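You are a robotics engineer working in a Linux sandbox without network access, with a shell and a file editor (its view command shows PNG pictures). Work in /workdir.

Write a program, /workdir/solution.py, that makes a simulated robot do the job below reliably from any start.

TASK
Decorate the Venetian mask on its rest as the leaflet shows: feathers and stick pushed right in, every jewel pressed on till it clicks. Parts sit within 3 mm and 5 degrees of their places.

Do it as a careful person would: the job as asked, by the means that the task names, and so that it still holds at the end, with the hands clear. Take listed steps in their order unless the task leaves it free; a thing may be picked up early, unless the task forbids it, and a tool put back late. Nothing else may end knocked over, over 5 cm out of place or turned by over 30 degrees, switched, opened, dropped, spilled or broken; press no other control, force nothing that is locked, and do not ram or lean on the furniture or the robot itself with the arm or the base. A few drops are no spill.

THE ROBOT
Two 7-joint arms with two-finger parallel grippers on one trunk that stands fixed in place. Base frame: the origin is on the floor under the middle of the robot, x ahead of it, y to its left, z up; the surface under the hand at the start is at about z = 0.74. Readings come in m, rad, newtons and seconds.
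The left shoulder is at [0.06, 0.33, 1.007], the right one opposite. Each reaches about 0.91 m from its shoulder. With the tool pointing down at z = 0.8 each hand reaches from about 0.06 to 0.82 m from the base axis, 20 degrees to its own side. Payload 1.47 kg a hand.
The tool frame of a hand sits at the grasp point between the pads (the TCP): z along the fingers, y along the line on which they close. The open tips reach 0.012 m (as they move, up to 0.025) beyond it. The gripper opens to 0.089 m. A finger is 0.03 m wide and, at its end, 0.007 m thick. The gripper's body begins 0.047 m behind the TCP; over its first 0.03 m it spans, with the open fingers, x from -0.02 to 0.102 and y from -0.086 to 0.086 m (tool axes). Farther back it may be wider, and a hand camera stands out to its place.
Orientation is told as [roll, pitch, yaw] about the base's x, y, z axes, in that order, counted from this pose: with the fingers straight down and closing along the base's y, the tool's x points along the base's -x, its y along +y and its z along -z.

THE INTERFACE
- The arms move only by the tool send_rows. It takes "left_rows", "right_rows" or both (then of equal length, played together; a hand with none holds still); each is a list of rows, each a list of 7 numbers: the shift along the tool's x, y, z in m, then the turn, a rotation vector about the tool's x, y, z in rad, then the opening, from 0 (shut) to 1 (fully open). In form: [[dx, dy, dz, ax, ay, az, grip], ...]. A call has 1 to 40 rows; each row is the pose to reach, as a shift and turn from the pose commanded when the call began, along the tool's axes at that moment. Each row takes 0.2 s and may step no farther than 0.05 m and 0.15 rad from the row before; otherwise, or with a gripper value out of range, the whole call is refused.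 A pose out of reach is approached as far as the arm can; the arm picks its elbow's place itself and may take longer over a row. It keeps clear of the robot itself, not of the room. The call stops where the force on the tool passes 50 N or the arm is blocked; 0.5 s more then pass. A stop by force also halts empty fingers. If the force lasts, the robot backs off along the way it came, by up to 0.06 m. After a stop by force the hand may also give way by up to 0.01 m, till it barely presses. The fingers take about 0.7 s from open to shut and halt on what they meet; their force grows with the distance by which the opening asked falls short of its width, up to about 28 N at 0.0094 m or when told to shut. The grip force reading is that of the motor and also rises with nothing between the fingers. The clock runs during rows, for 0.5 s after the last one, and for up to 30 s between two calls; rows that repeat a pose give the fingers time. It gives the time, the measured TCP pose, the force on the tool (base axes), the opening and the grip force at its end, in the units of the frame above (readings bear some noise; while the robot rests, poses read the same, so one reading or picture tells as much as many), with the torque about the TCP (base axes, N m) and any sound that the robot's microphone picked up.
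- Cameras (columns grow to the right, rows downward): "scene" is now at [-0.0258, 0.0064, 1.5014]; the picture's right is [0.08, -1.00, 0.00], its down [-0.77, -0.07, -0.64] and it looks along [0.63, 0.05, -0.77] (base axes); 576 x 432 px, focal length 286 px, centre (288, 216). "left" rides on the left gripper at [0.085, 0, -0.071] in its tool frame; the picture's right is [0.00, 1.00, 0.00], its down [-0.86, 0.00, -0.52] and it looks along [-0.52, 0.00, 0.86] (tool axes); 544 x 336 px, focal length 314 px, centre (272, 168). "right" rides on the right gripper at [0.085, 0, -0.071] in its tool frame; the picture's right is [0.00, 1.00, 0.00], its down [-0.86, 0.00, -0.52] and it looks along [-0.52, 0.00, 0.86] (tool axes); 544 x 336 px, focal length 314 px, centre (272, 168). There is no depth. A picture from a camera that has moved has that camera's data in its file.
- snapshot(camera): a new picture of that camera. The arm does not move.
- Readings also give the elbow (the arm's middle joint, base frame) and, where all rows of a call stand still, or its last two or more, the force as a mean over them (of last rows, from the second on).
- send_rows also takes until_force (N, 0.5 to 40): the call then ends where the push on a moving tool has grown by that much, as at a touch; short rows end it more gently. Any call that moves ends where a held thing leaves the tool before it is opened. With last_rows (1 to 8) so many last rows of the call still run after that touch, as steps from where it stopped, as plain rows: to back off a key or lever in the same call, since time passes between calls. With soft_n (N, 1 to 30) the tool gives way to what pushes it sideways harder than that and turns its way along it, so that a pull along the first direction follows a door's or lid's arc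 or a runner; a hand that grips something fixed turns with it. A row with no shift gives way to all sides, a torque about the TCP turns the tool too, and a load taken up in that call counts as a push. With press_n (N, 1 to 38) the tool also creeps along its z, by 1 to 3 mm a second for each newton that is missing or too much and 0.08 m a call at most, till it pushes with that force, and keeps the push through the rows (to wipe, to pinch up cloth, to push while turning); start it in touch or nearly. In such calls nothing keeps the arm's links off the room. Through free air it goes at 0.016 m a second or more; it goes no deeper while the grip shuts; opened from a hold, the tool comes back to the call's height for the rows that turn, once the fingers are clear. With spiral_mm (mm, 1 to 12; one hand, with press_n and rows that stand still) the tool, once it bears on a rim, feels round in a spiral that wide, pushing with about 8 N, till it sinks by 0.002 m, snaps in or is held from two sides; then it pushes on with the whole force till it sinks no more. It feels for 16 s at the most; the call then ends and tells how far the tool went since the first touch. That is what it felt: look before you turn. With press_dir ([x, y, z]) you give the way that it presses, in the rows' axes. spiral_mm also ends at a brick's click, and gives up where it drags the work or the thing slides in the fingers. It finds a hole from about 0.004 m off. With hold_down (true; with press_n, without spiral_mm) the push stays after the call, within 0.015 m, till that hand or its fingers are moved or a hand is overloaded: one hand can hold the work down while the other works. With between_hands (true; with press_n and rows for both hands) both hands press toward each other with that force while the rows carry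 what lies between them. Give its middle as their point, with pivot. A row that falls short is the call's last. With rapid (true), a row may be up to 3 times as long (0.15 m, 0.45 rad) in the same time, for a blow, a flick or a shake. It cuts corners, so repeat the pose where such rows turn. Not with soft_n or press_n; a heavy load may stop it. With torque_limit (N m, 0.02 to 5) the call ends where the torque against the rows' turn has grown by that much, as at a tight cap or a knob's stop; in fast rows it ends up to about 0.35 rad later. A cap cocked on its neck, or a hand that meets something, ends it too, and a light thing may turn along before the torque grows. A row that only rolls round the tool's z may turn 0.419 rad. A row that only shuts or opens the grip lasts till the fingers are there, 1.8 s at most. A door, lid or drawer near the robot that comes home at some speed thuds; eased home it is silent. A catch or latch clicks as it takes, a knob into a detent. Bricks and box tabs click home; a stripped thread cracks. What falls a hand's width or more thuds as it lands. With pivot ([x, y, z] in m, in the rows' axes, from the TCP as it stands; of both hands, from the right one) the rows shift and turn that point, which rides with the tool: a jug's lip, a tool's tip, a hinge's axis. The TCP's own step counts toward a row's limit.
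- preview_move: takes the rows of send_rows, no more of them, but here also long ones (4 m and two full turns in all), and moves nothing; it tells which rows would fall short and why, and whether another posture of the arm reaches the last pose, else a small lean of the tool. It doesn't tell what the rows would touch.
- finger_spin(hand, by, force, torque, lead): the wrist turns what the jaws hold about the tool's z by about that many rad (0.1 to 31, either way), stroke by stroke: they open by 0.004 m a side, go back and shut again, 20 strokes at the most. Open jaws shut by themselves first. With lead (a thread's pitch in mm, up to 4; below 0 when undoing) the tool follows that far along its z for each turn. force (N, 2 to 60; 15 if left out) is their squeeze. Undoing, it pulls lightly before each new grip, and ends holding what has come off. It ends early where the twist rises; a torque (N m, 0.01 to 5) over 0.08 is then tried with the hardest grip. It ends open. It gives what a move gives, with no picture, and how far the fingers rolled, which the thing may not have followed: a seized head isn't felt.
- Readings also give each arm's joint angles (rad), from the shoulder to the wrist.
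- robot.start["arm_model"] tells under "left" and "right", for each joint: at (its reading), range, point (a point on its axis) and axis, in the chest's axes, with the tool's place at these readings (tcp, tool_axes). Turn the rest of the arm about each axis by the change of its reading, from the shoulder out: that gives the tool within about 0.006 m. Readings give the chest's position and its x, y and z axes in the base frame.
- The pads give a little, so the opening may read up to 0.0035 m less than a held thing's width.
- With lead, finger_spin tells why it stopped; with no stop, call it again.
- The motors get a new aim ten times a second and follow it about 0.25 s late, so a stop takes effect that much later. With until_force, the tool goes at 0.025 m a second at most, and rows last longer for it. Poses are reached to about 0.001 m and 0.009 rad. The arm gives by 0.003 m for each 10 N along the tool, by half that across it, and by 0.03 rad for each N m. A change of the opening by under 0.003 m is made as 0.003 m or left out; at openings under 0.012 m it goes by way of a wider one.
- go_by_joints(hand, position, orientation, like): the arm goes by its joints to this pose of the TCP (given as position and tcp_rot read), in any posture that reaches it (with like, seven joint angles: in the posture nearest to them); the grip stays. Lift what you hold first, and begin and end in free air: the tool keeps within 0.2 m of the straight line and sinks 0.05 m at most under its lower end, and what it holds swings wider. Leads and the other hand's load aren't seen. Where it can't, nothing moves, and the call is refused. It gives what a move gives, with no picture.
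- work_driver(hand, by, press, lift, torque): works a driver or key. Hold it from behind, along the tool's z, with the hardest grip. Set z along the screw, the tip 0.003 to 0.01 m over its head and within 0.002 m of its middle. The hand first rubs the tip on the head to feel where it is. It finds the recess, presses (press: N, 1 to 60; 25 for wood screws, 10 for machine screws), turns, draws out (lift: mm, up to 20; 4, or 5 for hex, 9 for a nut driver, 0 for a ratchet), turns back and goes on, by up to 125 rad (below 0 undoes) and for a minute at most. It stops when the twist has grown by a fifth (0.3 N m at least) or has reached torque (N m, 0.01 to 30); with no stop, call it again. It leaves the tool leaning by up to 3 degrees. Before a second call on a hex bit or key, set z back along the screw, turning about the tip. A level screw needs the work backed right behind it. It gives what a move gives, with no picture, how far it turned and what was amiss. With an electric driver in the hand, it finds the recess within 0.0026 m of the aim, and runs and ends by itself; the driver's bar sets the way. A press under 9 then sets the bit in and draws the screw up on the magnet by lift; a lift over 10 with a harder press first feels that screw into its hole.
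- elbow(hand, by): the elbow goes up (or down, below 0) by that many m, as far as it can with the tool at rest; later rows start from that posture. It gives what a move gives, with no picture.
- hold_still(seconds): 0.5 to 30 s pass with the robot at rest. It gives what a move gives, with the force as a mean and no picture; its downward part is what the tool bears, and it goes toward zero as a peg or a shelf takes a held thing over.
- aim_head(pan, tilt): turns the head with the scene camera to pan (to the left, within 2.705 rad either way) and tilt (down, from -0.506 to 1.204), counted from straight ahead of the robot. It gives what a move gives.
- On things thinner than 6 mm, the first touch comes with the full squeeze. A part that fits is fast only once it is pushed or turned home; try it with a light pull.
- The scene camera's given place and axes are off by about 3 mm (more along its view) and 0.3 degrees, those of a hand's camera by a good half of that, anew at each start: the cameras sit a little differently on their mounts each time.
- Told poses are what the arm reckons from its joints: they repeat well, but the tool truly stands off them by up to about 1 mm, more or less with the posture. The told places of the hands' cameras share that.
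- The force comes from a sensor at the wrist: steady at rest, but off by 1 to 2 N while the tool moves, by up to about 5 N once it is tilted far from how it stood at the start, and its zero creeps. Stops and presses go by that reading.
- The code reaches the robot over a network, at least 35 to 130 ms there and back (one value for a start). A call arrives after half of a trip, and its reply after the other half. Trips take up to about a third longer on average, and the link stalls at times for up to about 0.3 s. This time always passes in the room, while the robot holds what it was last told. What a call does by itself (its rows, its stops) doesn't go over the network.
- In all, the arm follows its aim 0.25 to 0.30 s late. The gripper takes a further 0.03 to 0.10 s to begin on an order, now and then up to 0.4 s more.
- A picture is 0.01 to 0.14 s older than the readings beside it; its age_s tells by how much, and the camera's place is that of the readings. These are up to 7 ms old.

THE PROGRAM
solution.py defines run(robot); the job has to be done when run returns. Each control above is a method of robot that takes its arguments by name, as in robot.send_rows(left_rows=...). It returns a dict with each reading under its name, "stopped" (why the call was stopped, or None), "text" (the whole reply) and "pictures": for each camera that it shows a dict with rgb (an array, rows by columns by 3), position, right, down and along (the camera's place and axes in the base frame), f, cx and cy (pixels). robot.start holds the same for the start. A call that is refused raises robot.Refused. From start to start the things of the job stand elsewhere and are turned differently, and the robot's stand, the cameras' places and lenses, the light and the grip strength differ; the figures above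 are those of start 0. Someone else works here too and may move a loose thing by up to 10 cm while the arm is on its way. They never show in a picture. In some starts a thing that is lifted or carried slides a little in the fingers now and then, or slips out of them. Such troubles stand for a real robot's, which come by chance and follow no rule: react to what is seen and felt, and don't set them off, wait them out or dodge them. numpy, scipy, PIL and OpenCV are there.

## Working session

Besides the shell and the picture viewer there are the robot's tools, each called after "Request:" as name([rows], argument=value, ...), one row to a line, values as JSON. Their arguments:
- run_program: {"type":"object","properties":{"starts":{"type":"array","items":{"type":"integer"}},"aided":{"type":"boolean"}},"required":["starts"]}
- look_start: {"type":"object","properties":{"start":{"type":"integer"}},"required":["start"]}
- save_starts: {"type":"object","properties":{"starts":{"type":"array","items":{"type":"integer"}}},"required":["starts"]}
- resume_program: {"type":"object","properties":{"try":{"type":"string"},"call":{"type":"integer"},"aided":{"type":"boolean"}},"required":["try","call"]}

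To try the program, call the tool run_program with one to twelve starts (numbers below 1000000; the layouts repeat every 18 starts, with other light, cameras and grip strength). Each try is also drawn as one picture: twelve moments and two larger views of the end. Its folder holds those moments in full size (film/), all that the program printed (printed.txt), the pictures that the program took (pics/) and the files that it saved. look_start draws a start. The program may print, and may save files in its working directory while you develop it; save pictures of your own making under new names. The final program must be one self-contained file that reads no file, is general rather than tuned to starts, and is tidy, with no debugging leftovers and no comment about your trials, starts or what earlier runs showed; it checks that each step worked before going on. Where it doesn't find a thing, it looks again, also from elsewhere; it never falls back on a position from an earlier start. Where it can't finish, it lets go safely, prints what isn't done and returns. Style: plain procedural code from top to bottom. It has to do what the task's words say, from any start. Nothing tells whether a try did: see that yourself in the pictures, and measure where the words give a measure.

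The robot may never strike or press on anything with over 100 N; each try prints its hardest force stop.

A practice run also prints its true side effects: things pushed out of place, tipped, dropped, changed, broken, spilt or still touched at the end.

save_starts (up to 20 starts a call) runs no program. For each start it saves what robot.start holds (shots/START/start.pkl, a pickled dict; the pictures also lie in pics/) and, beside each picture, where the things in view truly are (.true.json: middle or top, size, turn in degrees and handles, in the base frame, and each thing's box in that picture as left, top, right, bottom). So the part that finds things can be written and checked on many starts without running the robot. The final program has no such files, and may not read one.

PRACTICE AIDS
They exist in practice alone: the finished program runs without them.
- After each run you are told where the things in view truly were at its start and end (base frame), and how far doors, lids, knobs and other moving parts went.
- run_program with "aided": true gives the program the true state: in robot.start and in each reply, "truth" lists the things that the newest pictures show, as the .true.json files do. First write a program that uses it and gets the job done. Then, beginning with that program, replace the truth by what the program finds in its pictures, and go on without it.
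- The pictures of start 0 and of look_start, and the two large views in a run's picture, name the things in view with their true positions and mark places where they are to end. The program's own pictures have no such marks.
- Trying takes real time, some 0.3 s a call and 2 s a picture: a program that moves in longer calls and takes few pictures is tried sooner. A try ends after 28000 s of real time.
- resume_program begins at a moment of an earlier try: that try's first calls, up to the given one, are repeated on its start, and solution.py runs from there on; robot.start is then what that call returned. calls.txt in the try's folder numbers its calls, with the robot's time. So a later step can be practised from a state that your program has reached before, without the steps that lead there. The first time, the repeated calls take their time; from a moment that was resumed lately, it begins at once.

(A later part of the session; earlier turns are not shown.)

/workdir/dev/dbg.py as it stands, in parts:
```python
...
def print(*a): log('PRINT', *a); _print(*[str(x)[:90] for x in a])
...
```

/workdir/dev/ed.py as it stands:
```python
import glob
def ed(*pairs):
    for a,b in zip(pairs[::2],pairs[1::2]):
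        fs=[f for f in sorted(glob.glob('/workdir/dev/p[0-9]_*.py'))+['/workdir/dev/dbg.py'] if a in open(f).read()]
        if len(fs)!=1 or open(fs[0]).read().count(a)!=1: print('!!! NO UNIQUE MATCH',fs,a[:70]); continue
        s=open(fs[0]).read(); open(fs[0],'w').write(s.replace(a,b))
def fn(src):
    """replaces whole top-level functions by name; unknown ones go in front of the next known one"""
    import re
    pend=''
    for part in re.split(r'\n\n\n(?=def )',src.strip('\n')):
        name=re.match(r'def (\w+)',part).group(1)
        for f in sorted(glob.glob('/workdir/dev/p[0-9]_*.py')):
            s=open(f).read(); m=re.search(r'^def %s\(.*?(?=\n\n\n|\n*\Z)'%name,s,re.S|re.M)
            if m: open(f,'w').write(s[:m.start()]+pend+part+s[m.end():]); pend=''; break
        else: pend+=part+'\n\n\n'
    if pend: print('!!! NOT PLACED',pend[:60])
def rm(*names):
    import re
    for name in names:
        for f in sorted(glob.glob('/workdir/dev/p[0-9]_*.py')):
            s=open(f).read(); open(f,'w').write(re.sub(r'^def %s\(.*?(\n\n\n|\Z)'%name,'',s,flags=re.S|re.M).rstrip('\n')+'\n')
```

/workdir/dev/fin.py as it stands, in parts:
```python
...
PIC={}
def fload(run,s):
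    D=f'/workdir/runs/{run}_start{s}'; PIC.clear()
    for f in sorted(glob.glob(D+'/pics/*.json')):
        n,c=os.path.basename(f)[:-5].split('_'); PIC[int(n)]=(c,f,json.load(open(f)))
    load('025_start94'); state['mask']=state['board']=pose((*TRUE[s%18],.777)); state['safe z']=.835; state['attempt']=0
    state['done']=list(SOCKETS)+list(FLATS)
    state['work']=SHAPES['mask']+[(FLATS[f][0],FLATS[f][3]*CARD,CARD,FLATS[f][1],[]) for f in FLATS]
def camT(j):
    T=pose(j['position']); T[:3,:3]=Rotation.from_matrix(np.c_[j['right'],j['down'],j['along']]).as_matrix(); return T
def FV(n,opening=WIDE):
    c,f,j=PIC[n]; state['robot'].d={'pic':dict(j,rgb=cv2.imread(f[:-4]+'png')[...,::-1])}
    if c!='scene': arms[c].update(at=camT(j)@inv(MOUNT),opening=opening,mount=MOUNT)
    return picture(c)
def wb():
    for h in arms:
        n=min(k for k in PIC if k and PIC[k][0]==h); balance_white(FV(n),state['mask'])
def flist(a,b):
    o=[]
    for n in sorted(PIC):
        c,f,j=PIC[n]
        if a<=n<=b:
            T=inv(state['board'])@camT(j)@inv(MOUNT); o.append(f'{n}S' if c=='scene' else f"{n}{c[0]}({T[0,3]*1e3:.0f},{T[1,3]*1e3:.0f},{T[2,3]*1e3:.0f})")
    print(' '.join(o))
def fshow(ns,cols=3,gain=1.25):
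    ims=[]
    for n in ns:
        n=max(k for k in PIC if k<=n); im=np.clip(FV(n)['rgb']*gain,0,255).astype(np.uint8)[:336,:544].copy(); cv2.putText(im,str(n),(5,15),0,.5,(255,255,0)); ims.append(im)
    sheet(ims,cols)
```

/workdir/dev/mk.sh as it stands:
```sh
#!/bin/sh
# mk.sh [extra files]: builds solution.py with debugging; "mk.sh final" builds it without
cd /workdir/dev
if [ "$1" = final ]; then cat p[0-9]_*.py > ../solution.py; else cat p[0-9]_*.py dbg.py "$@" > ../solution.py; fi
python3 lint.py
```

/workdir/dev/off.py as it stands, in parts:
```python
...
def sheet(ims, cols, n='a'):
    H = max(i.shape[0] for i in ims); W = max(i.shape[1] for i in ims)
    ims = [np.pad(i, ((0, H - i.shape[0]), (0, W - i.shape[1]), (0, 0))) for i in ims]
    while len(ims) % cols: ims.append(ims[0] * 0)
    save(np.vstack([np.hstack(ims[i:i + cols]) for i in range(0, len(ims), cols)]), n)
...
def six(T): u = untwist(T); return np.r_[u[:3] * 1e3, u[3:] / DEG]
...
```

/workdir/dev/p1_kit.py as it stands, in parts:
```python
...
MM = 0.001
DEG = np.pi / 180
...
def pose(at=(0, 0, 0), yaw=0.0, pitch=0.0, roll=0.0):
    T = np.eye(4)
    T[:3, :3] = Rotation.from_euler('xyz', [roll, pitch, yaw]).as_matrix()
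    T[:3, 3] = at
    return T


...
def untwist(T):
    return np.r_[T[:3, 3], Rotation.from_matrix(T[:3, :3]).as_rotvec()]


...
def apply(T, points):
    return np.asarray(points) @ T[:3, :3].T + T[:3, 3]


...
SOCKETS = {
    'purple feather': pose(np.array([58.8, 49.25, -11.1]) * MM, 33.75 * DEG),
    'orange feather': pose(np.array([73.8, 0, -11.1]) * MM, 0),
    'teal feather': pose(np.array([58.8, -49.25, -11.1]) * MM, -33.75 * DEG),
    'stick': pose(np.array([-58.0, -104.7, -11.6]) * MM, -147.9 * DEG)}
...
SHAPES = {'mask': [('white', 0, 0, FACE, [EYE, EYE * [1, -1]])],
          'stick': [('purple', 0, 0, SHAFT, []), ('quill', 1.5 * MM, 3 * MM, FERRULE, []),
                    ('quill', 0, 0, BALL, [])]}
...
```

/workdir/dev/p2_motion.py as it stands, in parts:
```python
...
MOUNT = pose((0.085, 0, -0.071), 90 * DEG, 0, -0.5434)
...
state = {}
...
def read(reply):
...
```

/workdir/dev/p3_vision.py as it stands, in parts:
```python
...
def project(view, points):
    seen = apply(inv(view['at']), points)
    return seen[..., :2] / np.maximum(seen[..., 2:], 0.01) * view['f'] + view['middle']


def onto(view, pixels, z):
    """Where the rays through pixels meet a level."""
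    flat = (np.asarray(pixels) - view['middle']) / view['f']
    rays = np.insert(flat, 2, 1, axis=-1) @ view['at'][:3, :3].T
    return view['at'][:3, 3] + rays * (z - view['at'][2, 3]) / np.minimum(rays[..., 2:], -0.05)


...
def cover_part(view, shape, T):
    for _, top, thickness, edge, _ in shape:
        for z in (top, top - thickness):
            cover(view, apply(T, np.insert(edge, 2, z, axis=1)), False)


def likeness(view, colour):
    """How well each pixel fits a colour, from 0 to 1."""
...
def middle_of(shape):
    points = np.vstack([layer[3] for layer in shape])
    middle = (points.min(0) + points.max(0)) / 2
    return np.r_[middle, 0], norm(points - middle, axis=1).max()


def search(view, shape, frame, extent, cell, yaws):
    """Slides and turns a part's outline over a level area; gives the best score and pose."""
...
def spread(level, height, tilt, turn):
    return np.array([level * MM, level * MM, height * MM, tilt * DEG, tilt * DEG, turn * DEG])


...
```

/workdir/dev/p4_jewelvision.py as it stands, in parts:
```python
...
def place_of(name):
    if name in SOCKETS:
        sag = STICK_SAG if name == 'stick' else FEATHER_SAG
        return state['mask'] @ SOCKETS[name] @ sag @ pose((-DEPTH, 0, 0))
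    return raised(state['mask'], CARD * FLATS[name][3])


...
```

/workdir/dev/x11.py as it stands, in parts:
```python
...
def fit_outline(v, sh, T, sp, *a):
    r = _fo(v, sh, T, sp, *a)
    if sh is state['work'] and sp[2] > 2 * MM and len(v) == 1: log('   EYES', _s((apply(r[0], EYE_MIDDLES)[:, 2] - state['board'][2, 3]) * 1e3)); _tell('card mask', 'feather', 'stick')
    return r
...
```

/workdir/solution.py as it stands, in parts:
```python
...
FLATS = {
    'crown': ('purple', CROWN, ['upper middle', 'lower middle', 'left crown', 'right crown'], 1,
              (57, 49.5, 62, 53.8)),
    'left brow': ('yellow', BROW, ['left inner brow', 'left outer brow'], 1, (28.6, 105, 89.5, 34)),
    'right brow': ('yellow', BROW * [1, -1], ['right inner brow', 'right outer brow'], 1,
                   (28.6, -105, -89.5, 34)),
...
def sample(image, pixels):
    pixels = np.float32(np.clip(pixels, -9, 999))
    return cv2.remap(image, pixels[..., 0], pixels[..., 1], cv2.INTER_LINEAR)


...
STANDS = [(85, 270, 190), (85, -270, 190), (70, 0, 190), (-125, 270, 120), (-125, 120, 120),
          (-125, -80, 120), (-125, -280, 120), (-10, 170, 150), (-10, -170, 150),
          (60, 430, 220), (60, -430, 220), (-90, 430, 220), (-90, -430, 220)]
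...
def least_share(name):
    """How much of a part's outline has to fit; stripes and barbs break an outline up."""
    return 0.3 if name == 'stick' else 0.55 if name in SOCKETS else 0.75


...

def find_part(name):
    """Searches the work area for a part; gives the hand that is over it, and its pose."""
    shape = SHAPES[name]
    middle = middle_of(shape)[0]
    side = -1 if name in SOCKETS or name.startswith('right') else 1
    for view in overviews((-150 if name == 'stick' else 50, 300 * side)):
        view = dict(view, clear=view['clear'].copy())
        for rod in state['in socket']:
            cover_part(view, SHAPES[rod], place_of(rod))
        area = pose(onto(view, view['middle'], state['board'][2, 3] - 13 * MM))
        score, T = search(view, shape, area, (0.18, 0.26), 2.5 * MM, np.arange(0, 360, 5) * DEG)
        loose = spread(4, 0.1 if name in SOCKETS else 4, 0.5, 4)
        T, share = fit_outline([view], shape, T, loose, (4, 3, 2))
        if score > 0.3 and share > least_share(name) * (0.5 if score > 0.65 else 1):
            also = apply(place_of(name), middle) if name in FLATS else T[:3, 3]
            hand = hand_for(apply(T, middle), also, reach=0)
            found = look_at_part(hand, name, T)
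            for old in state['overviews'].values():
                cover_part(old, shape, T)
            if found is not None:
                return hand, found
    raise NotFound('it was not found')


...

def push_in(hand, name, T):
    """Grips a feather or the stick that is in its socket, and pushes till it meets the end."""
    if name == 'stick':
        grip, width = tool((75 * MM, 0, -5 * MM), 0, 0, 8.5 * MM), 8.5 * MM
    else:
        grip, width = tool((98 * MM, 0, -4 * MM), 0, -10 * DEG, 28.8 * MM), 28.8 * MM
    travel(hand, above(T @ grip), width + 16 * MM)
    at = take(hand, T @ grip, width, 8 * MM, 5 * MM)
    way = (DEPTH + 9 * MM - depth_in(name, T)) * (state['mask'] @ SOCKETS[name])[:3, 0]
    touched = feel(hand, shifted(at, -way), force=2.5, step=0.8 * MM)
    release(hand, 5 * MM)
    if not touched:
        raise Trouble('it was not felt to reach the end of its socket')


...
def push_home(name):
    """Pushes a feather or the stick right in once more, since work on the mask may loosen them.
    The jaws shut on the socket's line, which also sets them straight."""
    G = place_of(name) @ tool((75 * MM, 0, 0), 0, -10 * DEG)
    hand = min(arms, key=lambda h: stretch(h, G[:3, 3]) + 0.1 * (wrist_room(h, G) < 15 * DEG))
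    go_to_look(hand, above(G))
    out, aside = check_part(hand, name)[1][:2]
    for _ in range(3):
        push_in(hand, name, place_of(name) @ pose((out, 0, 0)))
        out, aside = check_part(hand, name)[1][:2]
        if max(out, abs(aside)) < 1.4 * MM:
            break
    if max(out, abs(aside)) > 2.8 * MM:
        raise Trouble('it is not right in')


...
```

View /workdir/runs/051_start374/film.png

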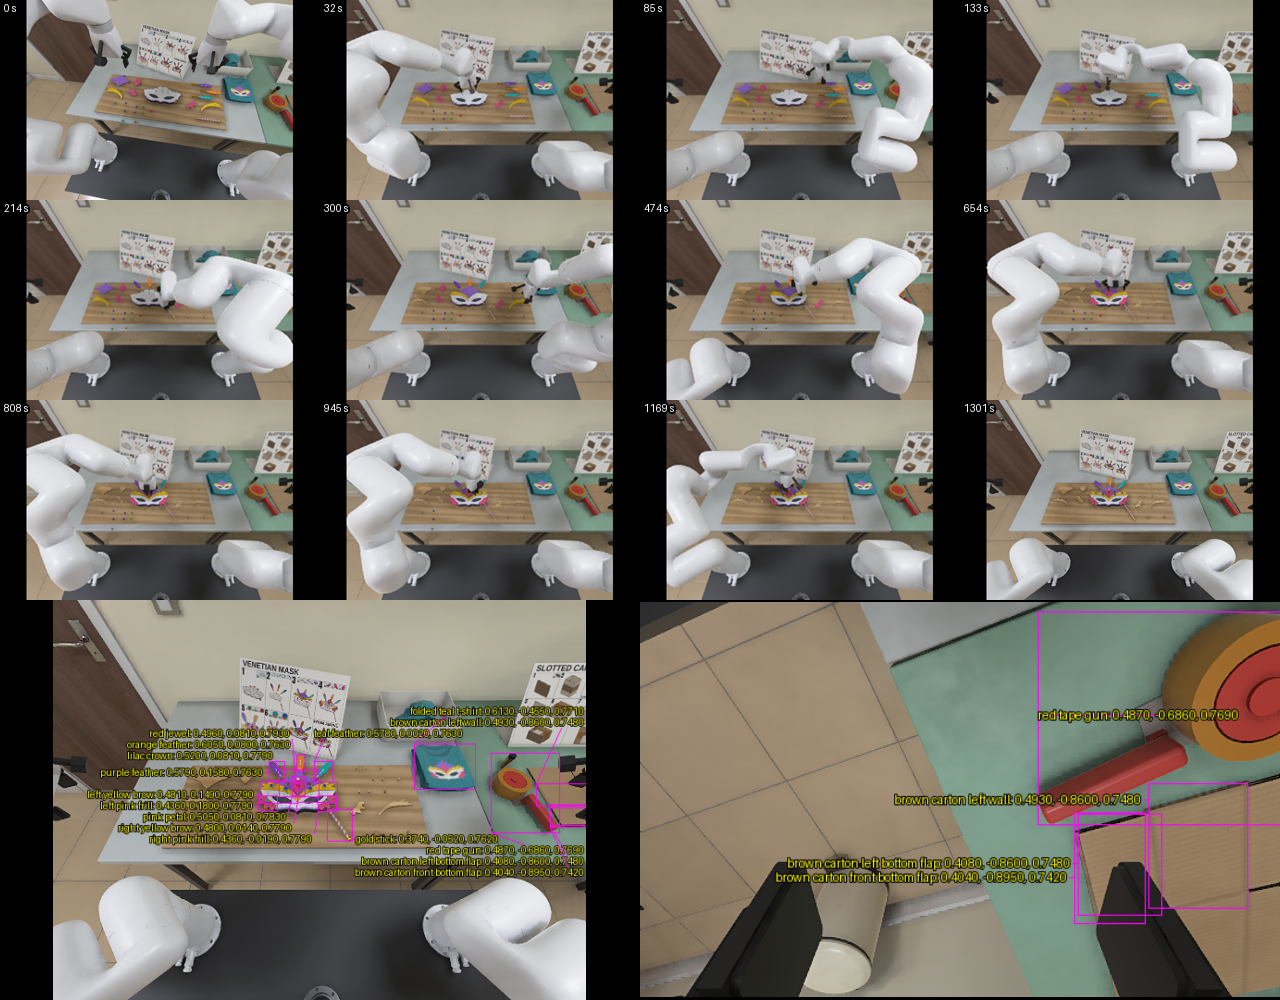

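```bash
cd /workdir/dev; cat > c93.py <<'E'
from fin import *
def checks(run,s,verbose=True):
    fload(run,s); wb(); out=[]
    ns=[n for n in sorted(PIC) if PIC[n][0]!='scene'][-14:]
    for n in ns:
        c,f,j=PIC[n]; T=inv(state['board'])@camT(j)@inv(MOUNT)
        if T[2,3]>.085: continue
        name=min(SOCKETS,key=lambda r:norm((inv(state['board'])@place_of(r)@pose((.085,0,0)))[:2,3]-T[:2,3]))
        if norm((inv(state['board'])@place_of(name)@pose((.085,0,0)))[:2,3]-T[:2,3])>.03: continue
        v=FV(n); state['mask']=state['board']
        M=fit_outline([v],state['work'],state['board'],spread(4,1,.3,1),(12,8,4,2,2))[0]; state['mask']=M
        w=dict(v,clear=v['clear'].copy()); cover_part(w,state['work'],M)
        P,sh=fit_outline([w],SHAPES[name],place_of(name),spread(3,.1,.5,2),(12,8,4,2,2))
        mid=pose(middle_of(SHAPES[name])[0]); e=untwist(inv(place_of(name)@mid)@P@mid)
        out.append(f'{n}{c[0]} {name[:4]} {e[0]*1e3:.1f}/{e[1]*1e3:.1f}'); state['mask']=state['board']
    print(s,' | '.join(out))
for s in sys.argv[2:]: checks(sys.argv[1],int(s))
E
python3 c93.py 051 374 366 367 368 369 370 371 372 373 375 376 377; python3 - <<'E'
import os; os.chdir('/workdir/dev')
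from fin import *
fload('051',374); flist(640,720); fshow([659,669,680,691,695,704,713,716][:6],3)
E
```

```text
374 659l purp 2.8/-1.9 | 668l purp 2.4/0.4 | 677l purp 0.6/0.1 | 681l oran 4.4/1.2 | 692l oran 4.3/0.1 | 702l oran 3.5/-0.1 | 713l oran 2.4/0.0 | 716r teal 3.9/2.9 | 725r teal 3.1/-0.0 | 734r teal 1.0/-0.0 | 736r stic 3.4/1.8 | 745r stic 0.2/0.5
366 559l purp 1.4/1.1 | 568l purp 0.7/0.1 | 572l oran 1.2/-0.7 | 583l oran 0.3/0.5 | 586r teal 0.9/-0.9 | 595r teal 1.1/-0.0 | 597r stic 3.0/-0.0 | 607r stic 0.4/-0.1
367 869l purp 1.8/0.0 | 878l purp 0.9/0.6 | 887l purp 0.9/0.6 | 889l oran 1.2/-0.3 | 898l oran 0.2/0.5 | 901r teal 2.0/0.4 | 911r teal 0.8/0.4 | 913r stic 2.6/-0.0 | 922r stic -0.4/0.6
368 550l purp 0.9/0.8 | 559l purp 0.6/0.3 | 561l oran 1.1/0.2 | 570l oran 1.0/0.1 | 574r teal 1.2/0.5 | 583r teal 0.7/-0.1 | 585r stic 2.5/0.2 | 594r stic -2.5/-0.5
369 619l purp 0.8/1.5 | 628l purp 0.1/0.3 | 632l oran 0.3/0.1 | 643l oran 0.1/0.2 | 646r teal 1.5/-0.2 | 655r teal 1.0/-0.3 | 657r stic 3.4/-0.6 | 667r stic 0.4/-0.0
370 556l purp 0.9/-0.0 | 566l purp 0.7/-0.5 | 570r oran 0.3/-0.4 | 580r oran 1.0/-1.4 | 591r oran 0.4/-0.8 | 595r teal 1.2/-0.2 | 604r teal 1.0/0.5 | 607r stic 1.7/-0.3 | 616r stic -1.5/0.0
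371 580l purp 2.8/0.8 | 590l purp 0.9/-0.0 | 594r oran 1.3/-0.2 | 603r oran 0.6/-0.7 | 605r teal 1.3/-0.2 | 615r teal 1.6/-0.3 | 624r teal 0.9/0.1 | 626r stic 3.1/-0.6 | 635r stic 0.3/-0.4
372 515l purp 0.7/1.8 | 525l purp 0.7/0.2 | 529r oran 0.6/-0.1 | 538r oran 0.4/0.5 | 540r teal 0.8/0.2 | 550r teal 0.7/-0.3 | 552r stic 1.4/1.2 | 561r stic -0.9/0.8
373 642l purp 2.1/0.5 | 651l purp 0.9/1.0 | 655l oran 0.6/0.6 | 666l oran 0.3/0.1 | 669r teal 1.0/0.1 | 678r teal 0.8/-0.3 | 681r stic 3.7/0.0 | 690r stic 0.7/0.7
375 542l purp 1.8/1.5 | 552l purp 0.8/0.3 | 556r oran 0.8/-0.7 | 565r oran 0.8/0.5 | 567r teal 0.9/-1.2 | 577r teal 1.0/-0.1 | 579r stic 2.7/1.7 | 588r stic 0.4/1.7
376 526l purp 1.2/1.1 | 535l purp 0.6/0.1 | 539r oran 0.8/-0.6 | 549r oran 1.7/-0.2 | 551r teal 0.8/-1.3 | 560r teal 0.9/-0.6 | 562r stic 2.8/1.3 | 571r stic 0.9/-0.2
377 601l purp 1.7/0.2 | 610l purp 0.7/1.0 | 612l oran 0.8/0.2 | 621l oran -0.1/0.2 | 625r teal 1.4/0.9 | 634r teal 1.1/-0.1 | 636r stic 2.6/0.6 | 645r stic -0.7/0.1
640l(-230,217,14) 648l(-38,105,53) 655l(-0,-0,114) 659l(99,77,57) 668l(120,91,58) 677l(120,91,58) 681l(123,1,57) 692l(151,-0,58) 702l(150,-0,58) 713l(149,0,58) 716r(99,-77,60)
```

View /workdir/pics/a.png

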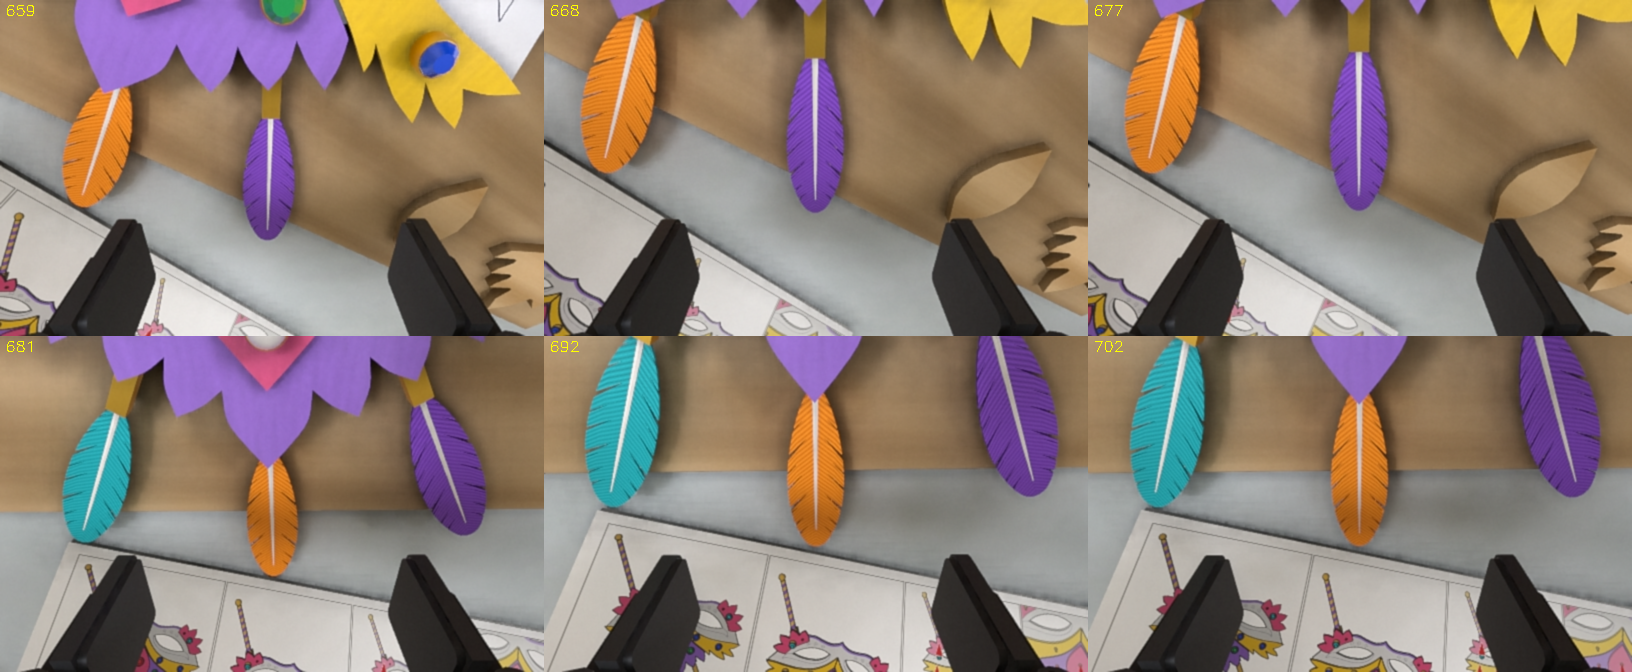

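```bash
cd /workdir/dev; cat > c94.py <<'E'
from fin import *
fload('051',370); wb(); flist(85,175)
state['done']=list(SOCKETS)[:3]; state['work']=list(SHAPES['mask']); shape=SHAPES['stick']
for n in sorted(PIC):
    if not 45<=n<=175 or PIC[n][0]=='scene': continue
    v=FV(n); T0=inv(state['board'])@v['tool']
    if T0[2,3]<.1: continue
    area = pose(onto(v, v['middle'], state['board'][2, 3] - 13 * MM))
    score, T = search(v, shape, area, (0.18, 0.26), 2.5 * MM, np.arange(0, 360, 5) * DEG)
    T, share = fit_outline([v], shape, T, spread(4,.1,.5,4), (4, 3, 2))
    print(n, round(score,2), round(share,2), six(inv(state['board'])@T)[[0,1,5]].round())
E
python3 c94.py; cat > c95.py <<'E'
import glob,re
for f in sorted(glob.glob('/workdir/runs/0[345]*/log.txt')):
    L=open(f).read().split('\n'); prev=None; o=[]
    for i,l in enumerate(L):
        m=re.search(r'CHECK (purple|orange|teal|stick)\D*?\((\S+) (\S+)',l)
        if l.split(' ')[1:2]==['STEP'] or 'PRINT' in l: prev=None; tk=False
        if 'take ' in l: tk=True
        if m:
            cur=(m[1],float(m[2]),float(m[3]))
            if prev and tk and prev[1]>2.5: o.append(f'{cur[0][:2]} {prev[1]}/{prev[2]}>{cur[1]}')
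            prev=cur; tk=False
    if o: print(f.split('/')[3],'; '.join(o[:7]))
E
python3 c95.py | tail -25
```

```text
91r(111,-1,34) 99r(89,-1,59) 102r(67,-243,72) 104r(23,-243,37) 113r(90,-70,34) 122r(72,-58,59) 124r(-122,-282,132) 126r(-86,-431,233) 129r(-123,-81,132) 131r(-7,-171,163) 133r(63,-430,232) 135r(88,-270,203) 138r(-123,119,133) 140r(72,-1,203) 144l(-9,169,163) 146l(-125,269,132) 148l(85,270,203) 150l(-90,429,232) 152l(60,429,232) 156r(-87,-430,233) 158r(-123,-281,133) 160r(-98,-285,66) 163r(-142,-286,31) 172r(-101,-133,22)
53 0.48 0.2 [ 130. -225.  -90.]
124 0.38 0.32 [-142. -234.  -90.]
126 0.28 0.39 [-144. -388.   91.]
129 0.31 0.13 [ -54. -120.   95.]
131 0.29 0.15 [-80.  40. -81.]
133 0.3 0.09 [ 148. -629.  105.]
135 0.26 0.38 [-146. -232.  -91.]
138 0.26 0.11 [-67. -45.  86.]
140 0.47 0.39 [48. 43. 40.]
144 0.36 0.27 [-15. 382. -45.]
146 0.14 0.57 [-69. 267.  39.]
148 0.52 0.3 [51. 47. 38.]
150 0.18 0.09 [-31. 293.  80.]
152 0.45 0.14 [ 15. 300.  51.]
156 0.28 0.35 [-145. -387.   90.]
158 0.36 0.32 [-145. -234.  -90.]
030_start162 st 2.6/0.3>-0.5
030_start166 st 3.6/-0.2>-0.5
030_start167 st 3.5/0.7>-0.4
030_start168 st 2.7/0.8>0.1
031_start175 st 3.8/-2.5>3.7; st 3.7/-2.6>1.1
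031_start178 st 2.7/0.6>-0.5
031_start186 st 3.0/0.3>-0.2
034_start163 st 2.7/-1.2>0.1
034_start164 or 2.7/-1.4>1.1
034_start165 st 3.4/0.2>1.0
034_start177 st 2.8/-0.9>0.8
039_start219 st 5.4/-0.1>2.0
039_start227 st 2.6/-0.3>1.6
039_start237 or 2.8/-0.6>2.1; st 3.8/0.6>0.7
039_start245 st 3.3/0.3>0.4
039_start263 st 4.3/-0.3>1.0
048_start347 pu 3.7/-2.2>2.4; st 4.8/-1.5>0.8
048_start358 pu 3.1/-0.6>1.5; or 2.7/-0.9>0.7; te 2.6/0.8>0.4; st 4.6/0.9>0.5
049_start342 te 3.5/0.8>1.5; pu 3.8/0.4>1.1
049_start343 te 3.5/0.3>1.0; pu 4.6/-1.5>2.5
049_start350 pu 2.7/0.7>2.2; te 2.8/-1.7>1.5
050_start340 or 2.9/-0.8>1.0
050_start343 pu 3.0/1.1>0.2; or 2.8/-0.0>1.5
```

```bash
cd /workdir/dev; cat > c96.py <<'E'
from fin import *
shape=SHAPES['stick']; ims=[]; res=[]
for D in sorted(glob.glob('/workdir/runs/05[1]_*')+glob.glob('/workdir/runs/04[025]_*')):
    run,s=os.path.basename(D).split('_start'); s=int(s)
    if not glob.glob(D+'/pics/*.json'): continue
    fload(run,s); wb(); state['work']=list(SHAPES['mask']); r=[]
    ns=[n for n in sorted(PIC) if PIC[n][0]!='scene']
    for i,n in enumerate(ns):
        T0=inv(state['board'])@camT(PIC[n][2])@inv(MOUNT)
        if norm(T0[:2,3]-(-.123,-.281))<.012 and T0[2,3]>.11: break
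    else: continue
    v=FV(n); area = pose(onto(v, v['middle'], state['board'][2, 3] - 13 * MM))
    score, T = search(v, shape, area, (0.18, 0.26), 2.5 * MM, np.arange(0, 360, 5) * DEG)
    T, share = fit_outline([v], shape, T, spread(4,.1,.5,4), (4, 3, 2))
    u=project(v,apply(state['board'],(-.144,-.31,-.012))).astype(int)
    crop=lambda a: a[max(0,u[1]-22):u[1]+22,max(0,u[0]-140):u[0]+140]
    im=np.hstack([crop(v['rgb']),crop(np.dstack([likeness(v,'quill'),likeness(v,'quill'),likeness(v,'purple')])*255)])
    res.append((round(score,2),round(share,2),run,s,n,im))
res.sort(key=lambda r:r[1]); print(len(res),[r[:5] for r in res[:10]]); print(np.percentile([r[0] for r in res],[0,10,50,90]),np.percentile([r[1] for r in res],[0,10,50,90]))
sheet([cv2.resize(np.clip(r[5],0,255).astype(np.uint8),None,fx=2,fy=2,interpolation=cv2.INTER_CUBIC) for r in res[:5]+res[-2:]],1)
E
python3 c96.py
```

```text
25 [(0.36, np.float64(0.28), '045', 334, 125), (0.36, np.float64(0.32), '042', 316, 123), (0.38, np.float64(0.32), '051', 370, 124), (0.39, np.float64(0.33), '045', 311, 123), (0.4, np.float64(0.33), '051', 374, 120), (0.37, np.float64(0.35), '042', 299, 125), (0.39, np.float64(0.35), '045', 308, 124), (0.4, np.float64(0.35), '045', 320, 124), (0.39, np.float64(0.35), '051', 366, 122), (0.37, np.float64(0.35), '051', 368, 125)]
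[0.28 0.36 0.39 0.4 ] [0.28 0.32 0.37 0.43]
```

View /workdir/pics/a.png

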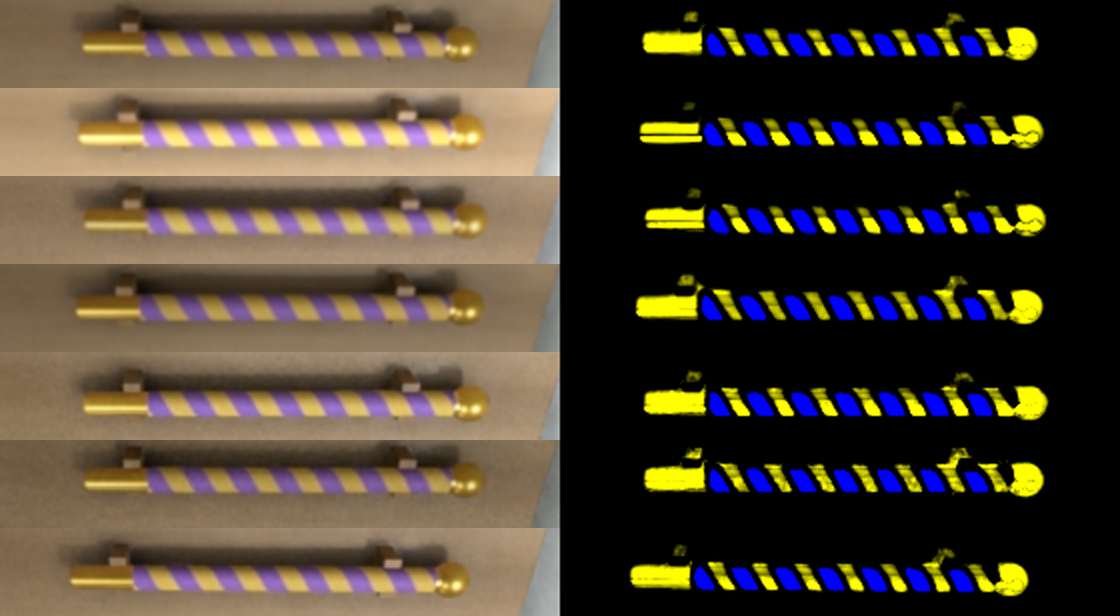

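```bash
cd /workdir/dev; cat > e25.py <<'E'
from ed import *
ed("""    \"\"\"Searches the work area for a part; gives the hand that is over it, and its pose.\"\"\"
    shape = SHAPES[name]
""","""    \"\"\"Searches the work area for a part; gives the hand that is over it, and its pose. A close look
    decides, so a poorer fit will do from afar, the more so after a search in vain.\"\"\"
    shape, bar = SHAPES[name], 0.85 - 0.1 * state['searches']
""",
"""        if score > 0.3 and share > least_share(name) * (0.5 if score > 0.65 else 1):
""","""        if score > 0.35 * bar and share > least_share(name) * (0.5 if score > 0.65 else bar):
""",
"""def push_in(hand, name, T):
""","""def push_in(hand, name, T, force=2.5):
""",
"""force=2.5, step=0.8 * MM)""","""force=force, step=0.8 * MM)""",
"""    for _ in range(3):
        push_in(hand, name, place_of(name) @ pose((out, 0, 0)))
""","""    for force in np.linspace(2.5, 4.5, 6).tolist():
        push_in(hand, name, place_of(name) @ pose((out, 0, 0)), force)
""")
E
python3 e25.py; ./mk.sh final; awk 'length>100' p*.py; diff final_051.py ../solution.py
cat > c97.py <<'E'
# which far-view candidates does the lower bar let through that the old one did not?
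from fin import *
for s in (366,367,370,371,373,374,376):
    fload('051',s); wb(); new=[]
    ns=[n for n in sorted(PIC) if PIC[n][0]!='scene' and n<330]
    for n in ns:
        T0=inv(state['board'])@camT(PIC[n][2])@inv(MOUNT)
        if not any(norm(T0[:3,3]*1e3-np.add(st,(2,0,13)))<12 for st in STANDS): continue
        v=FV(n); area = pose(onto(v, v['middle'], state['board'][2, 3] - 13 * MM))
        for name in [*SOCKETS,*FLATS]:
            shape=SHAPES[name]
            score, T = search(v, shape, area, (0.18, 0.26), 2.5 * MM, np.arange(0, 360, 5) * DEG)
            if score<.2975 or score>.65: continue
            T, share = fit_outline([v], shape, T, spread(4,.1 if name in SOCKETS else 4,.5,4), (4, 3, 2))
            if share>.85*least_share(name) and not (score>.3 and share>least_share(name)):
                new.append(f"{n} {name} {score:.2f}/{share:.2f} at {(apply(inv(state['board'])@T,middle_of(shape)[0])[:2]*1e3).round()}")
    print(s,new)
E
python3 c97.py
```

```text
1810 lines
1170,1171c1170,1172
<     """Searches the work area for a part; gives the hand that is over it, and its pose."""
<     shape = SHAPES[name]
---
>     """Searches the work area for a part; gives the hand that is over it, and its pose. A close look
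>     decides, so a poorer fit will do from afar, the more so after a search in vain."""
>     shape, bar = SHAPES[name], 0.85 - 0.1 * state['searches']
1182c1183
<         if score > 0.3 and share > least_share(name) * (0.5 if score > 0.65 else 1):
---
>         if score > 0.35 * bar and share > least_share(name) * (0.5 if score > 0.65 else bar):
1338c1339
< def push_in(hand, name, T):
---
> def push_in(hand, name, T, force=2.5):
1347c1348
<     touched = feel(hand, shifted(at, -way), force=2.5, step=0.8 * MM)
---
>     touched = feel(hand, shifted(at, -way), force=force, step=0.8 * MM)
1427,1428c1428,1429
<     for _ in range(3):
<         push_in(hand, name, place_of(name) @ pose((out, 0, 0)))
---
>     for force in np.linspace(2.5, 4.5, 6).tolist():
>         push_in(hand, name, place_of(name) @ pose((out, 0, 0)), force)
366 []
367 []
370 ['124 left frill 0.46/0.65 at [ -47. -206.]', '129 left frill 0.45/0.71 at [ -46. -207.]', '144 stick 0.36/0.27 at [ 40. 327.]', '148 stick 0.52/0.30 at [112.  95.]', '184 stick 0.52/0.26 at [104.  90.]', '320 left brow 0.49/0.70 at [ 1. 61.]']
371 ['200 stick 0.58/0.26 at [ 22. -24.]', '270 stick 0.53/0.29 at [ 19. -11.]']
373 ['170 stick 0.53/0.29 at [114.  98.]']
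374 []
376 []
```

```bash
cd /workdir/dev; cat > e26.py <<'E'
from ed import *
ed("""def find_part(name):
    \"\"\"Searches the work area for a part; gives the hand that is over it, and its pose. A close look
    decides, so a poorer fit will do from afar, the more so after a search in vain.\"\"\"
    shape, bar = SHAPES[name], 0.85 - 0.1 * state['searches']
""","""def is_striped(view, T):
    \"\"\"Whether the stick's stripes show at this pose.\"\"\"
    shaft = apply(T, [(x * MM, 0, 0) for x in range(26, 136)])
    purple = sample(likeness(view, 'purple'), project(view, shaft)[None]) > 0.5
    return np.count_nonzero(np.diff(purple)) >= 11


def find_part(name):
    \"\"\"Searches the work area for a part; gives the hand that is over it, and its pose.\"\"\"
    shape = SHAPES[name]
""",
"""        if score > 0.35 * bar and share > least_share(name) * (0.5 if score > 0.65 else bar):
""","""        sure = score > 0.65 or name == 'stick' and is_striped(view, T)
        if score > 0.3 - 0.04 * state['searches'] and share > least_share(name) / (1 + sure):
""")
E
python3 e26.py; ./mk.sh final; awk 'length>100' p*.py; diff final_051.py ../solution.py
cat > c98.py <<'E'
from fin import *
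shape=SHAPES['stick']; true=[]; false=[]
for D in sorted(glob.glob('/workdir/runs/051_*')+glob.glob('/workdir/runs/04[25]_*')):
    run,s=os.path.basename(D).split('_start'); s=int(s)
    if not glob.glob(D+'/pics/*.json'): continue
    fload(run,s); wb()
    for n in sorted(PIC):
        if PIC[n][0]=='scene' or n>260: continue
        T0=inv(state['board'])@camT(PIC[n][2])@inv(MOUNT)
        if not any(norm(T0[:3,3]*1e3-np.add(st,(2,0,13)))<12 for st in STANDS): continue
        v=FV(n); area = pose(onto(v, v['middle'], state['board'][2, 3] - 13 * MM))
        score, T = search(v, shape, area, (0.18, 0.26), 2.5 * MM, np.arange(0, 360, 5) * DEG)
        if score<.22: continue
        T, share = fit_outline([v], shape, T, spread(4,.1,.5,4), (4, 3, 2))
        shaft = apply(T, [(x * MM, 0, 0) for x in range(26, 136)])
        c=int(np.count_nonzero(np.diff(sample(likeness(v, 'purple'), project(v, shaft)[None]) > 0.5)))
        assert is_striped(v,T)==(c>=11)
        m=apply(inv(state['board'])@T,middle_of(shape)[0])[:2]*1e3
        (true if min(norm(m-(-144,-311)),norm(m-(-104,-133)))<15 else false).append((c,round(score,2),round(float(share),2),s,n,m.round()))
print('true',len(true),sorted(t[0] for t in true if t[1]>.3),'weak',sorted(t[0] for t in true if t[1]<=.3))
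print('false',len(false)); [print(f) for f in sorted(false,key=lambda f:-f[0])[:6]]
E
python3 c98.py
```

```text
1817 lines
1168a1169,1175
> def is_striped(view, T):
>     """Whether the stick's stripes show at this pose."""
>     shaft = apply(T, [(x * MM, 0, 0) for x in range(26, 136)])
>     purple = sample(likeness(view, 'purple'), project(view, shaft)[None]) > 0.5
>     return np.count_nonzero(np.diff(purple)) >= 11
> 
> 
1182c1189,1190
<         if score > 0.3 and share > least_share(name) * (0.5 if score > 0.65 else 1):
---
>         sure = score > 0.65 or name == 'stick' and is_striped(view, T)
>         if score > 0.3 - 0.04 * state['searches'] and share > least_share(name) / (1 + sure):
1338c1346
< def push_in(hand, name, T):
---
> def push_in(hand, name, T, force=2.5):
1347c1355
<     touched = feel(hand, shifted(at, -way), force=2.5, step=0.8 * MM)
---
>     touched = feel(hand, shifted(at, -way), force=force, step=0.8 * MM)
1427,1428c1435,1436
<     for _ in range(3):
<         push_in(hand, name, place_of(name) @ pose((out, 0, 0)))
---
>     for force in np.linspace(2.5, 4.5, 6).tolist():
>         push_in(hand, name, place_of(name) @ pose((out, 0, 0)), force)
true 24 [13, 13, 13, 13, 13, 13, 13, 13, 13, 13, 13, 13, 13, 13, 14, 14, 14, 14, 14] weak [10, 10, 13, 14, 14]
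false 97
(8, 0.26, 0.11, 370, 138, array([-62.,  32.]))
(7, 0.31, 0.13, 370, 129, array([-61., -43.]))
(5, 0.51, 0.16, 298, 53, array([ 130., -293.]))
(5, 0.29, 0.15, 370, 131, array([-68., -36.]))
(4, 0.53, 0.27, 319, 142, array([104.,  92.]))
(4, 0.52, 0.21, 334, 176, array([113.,  94.]))
```

```bash
cd /workdir/dev; cp ../solution.py final_052.py; mkdir -p bak18; cp p*.py bak18/
```

```text
(no output)
```

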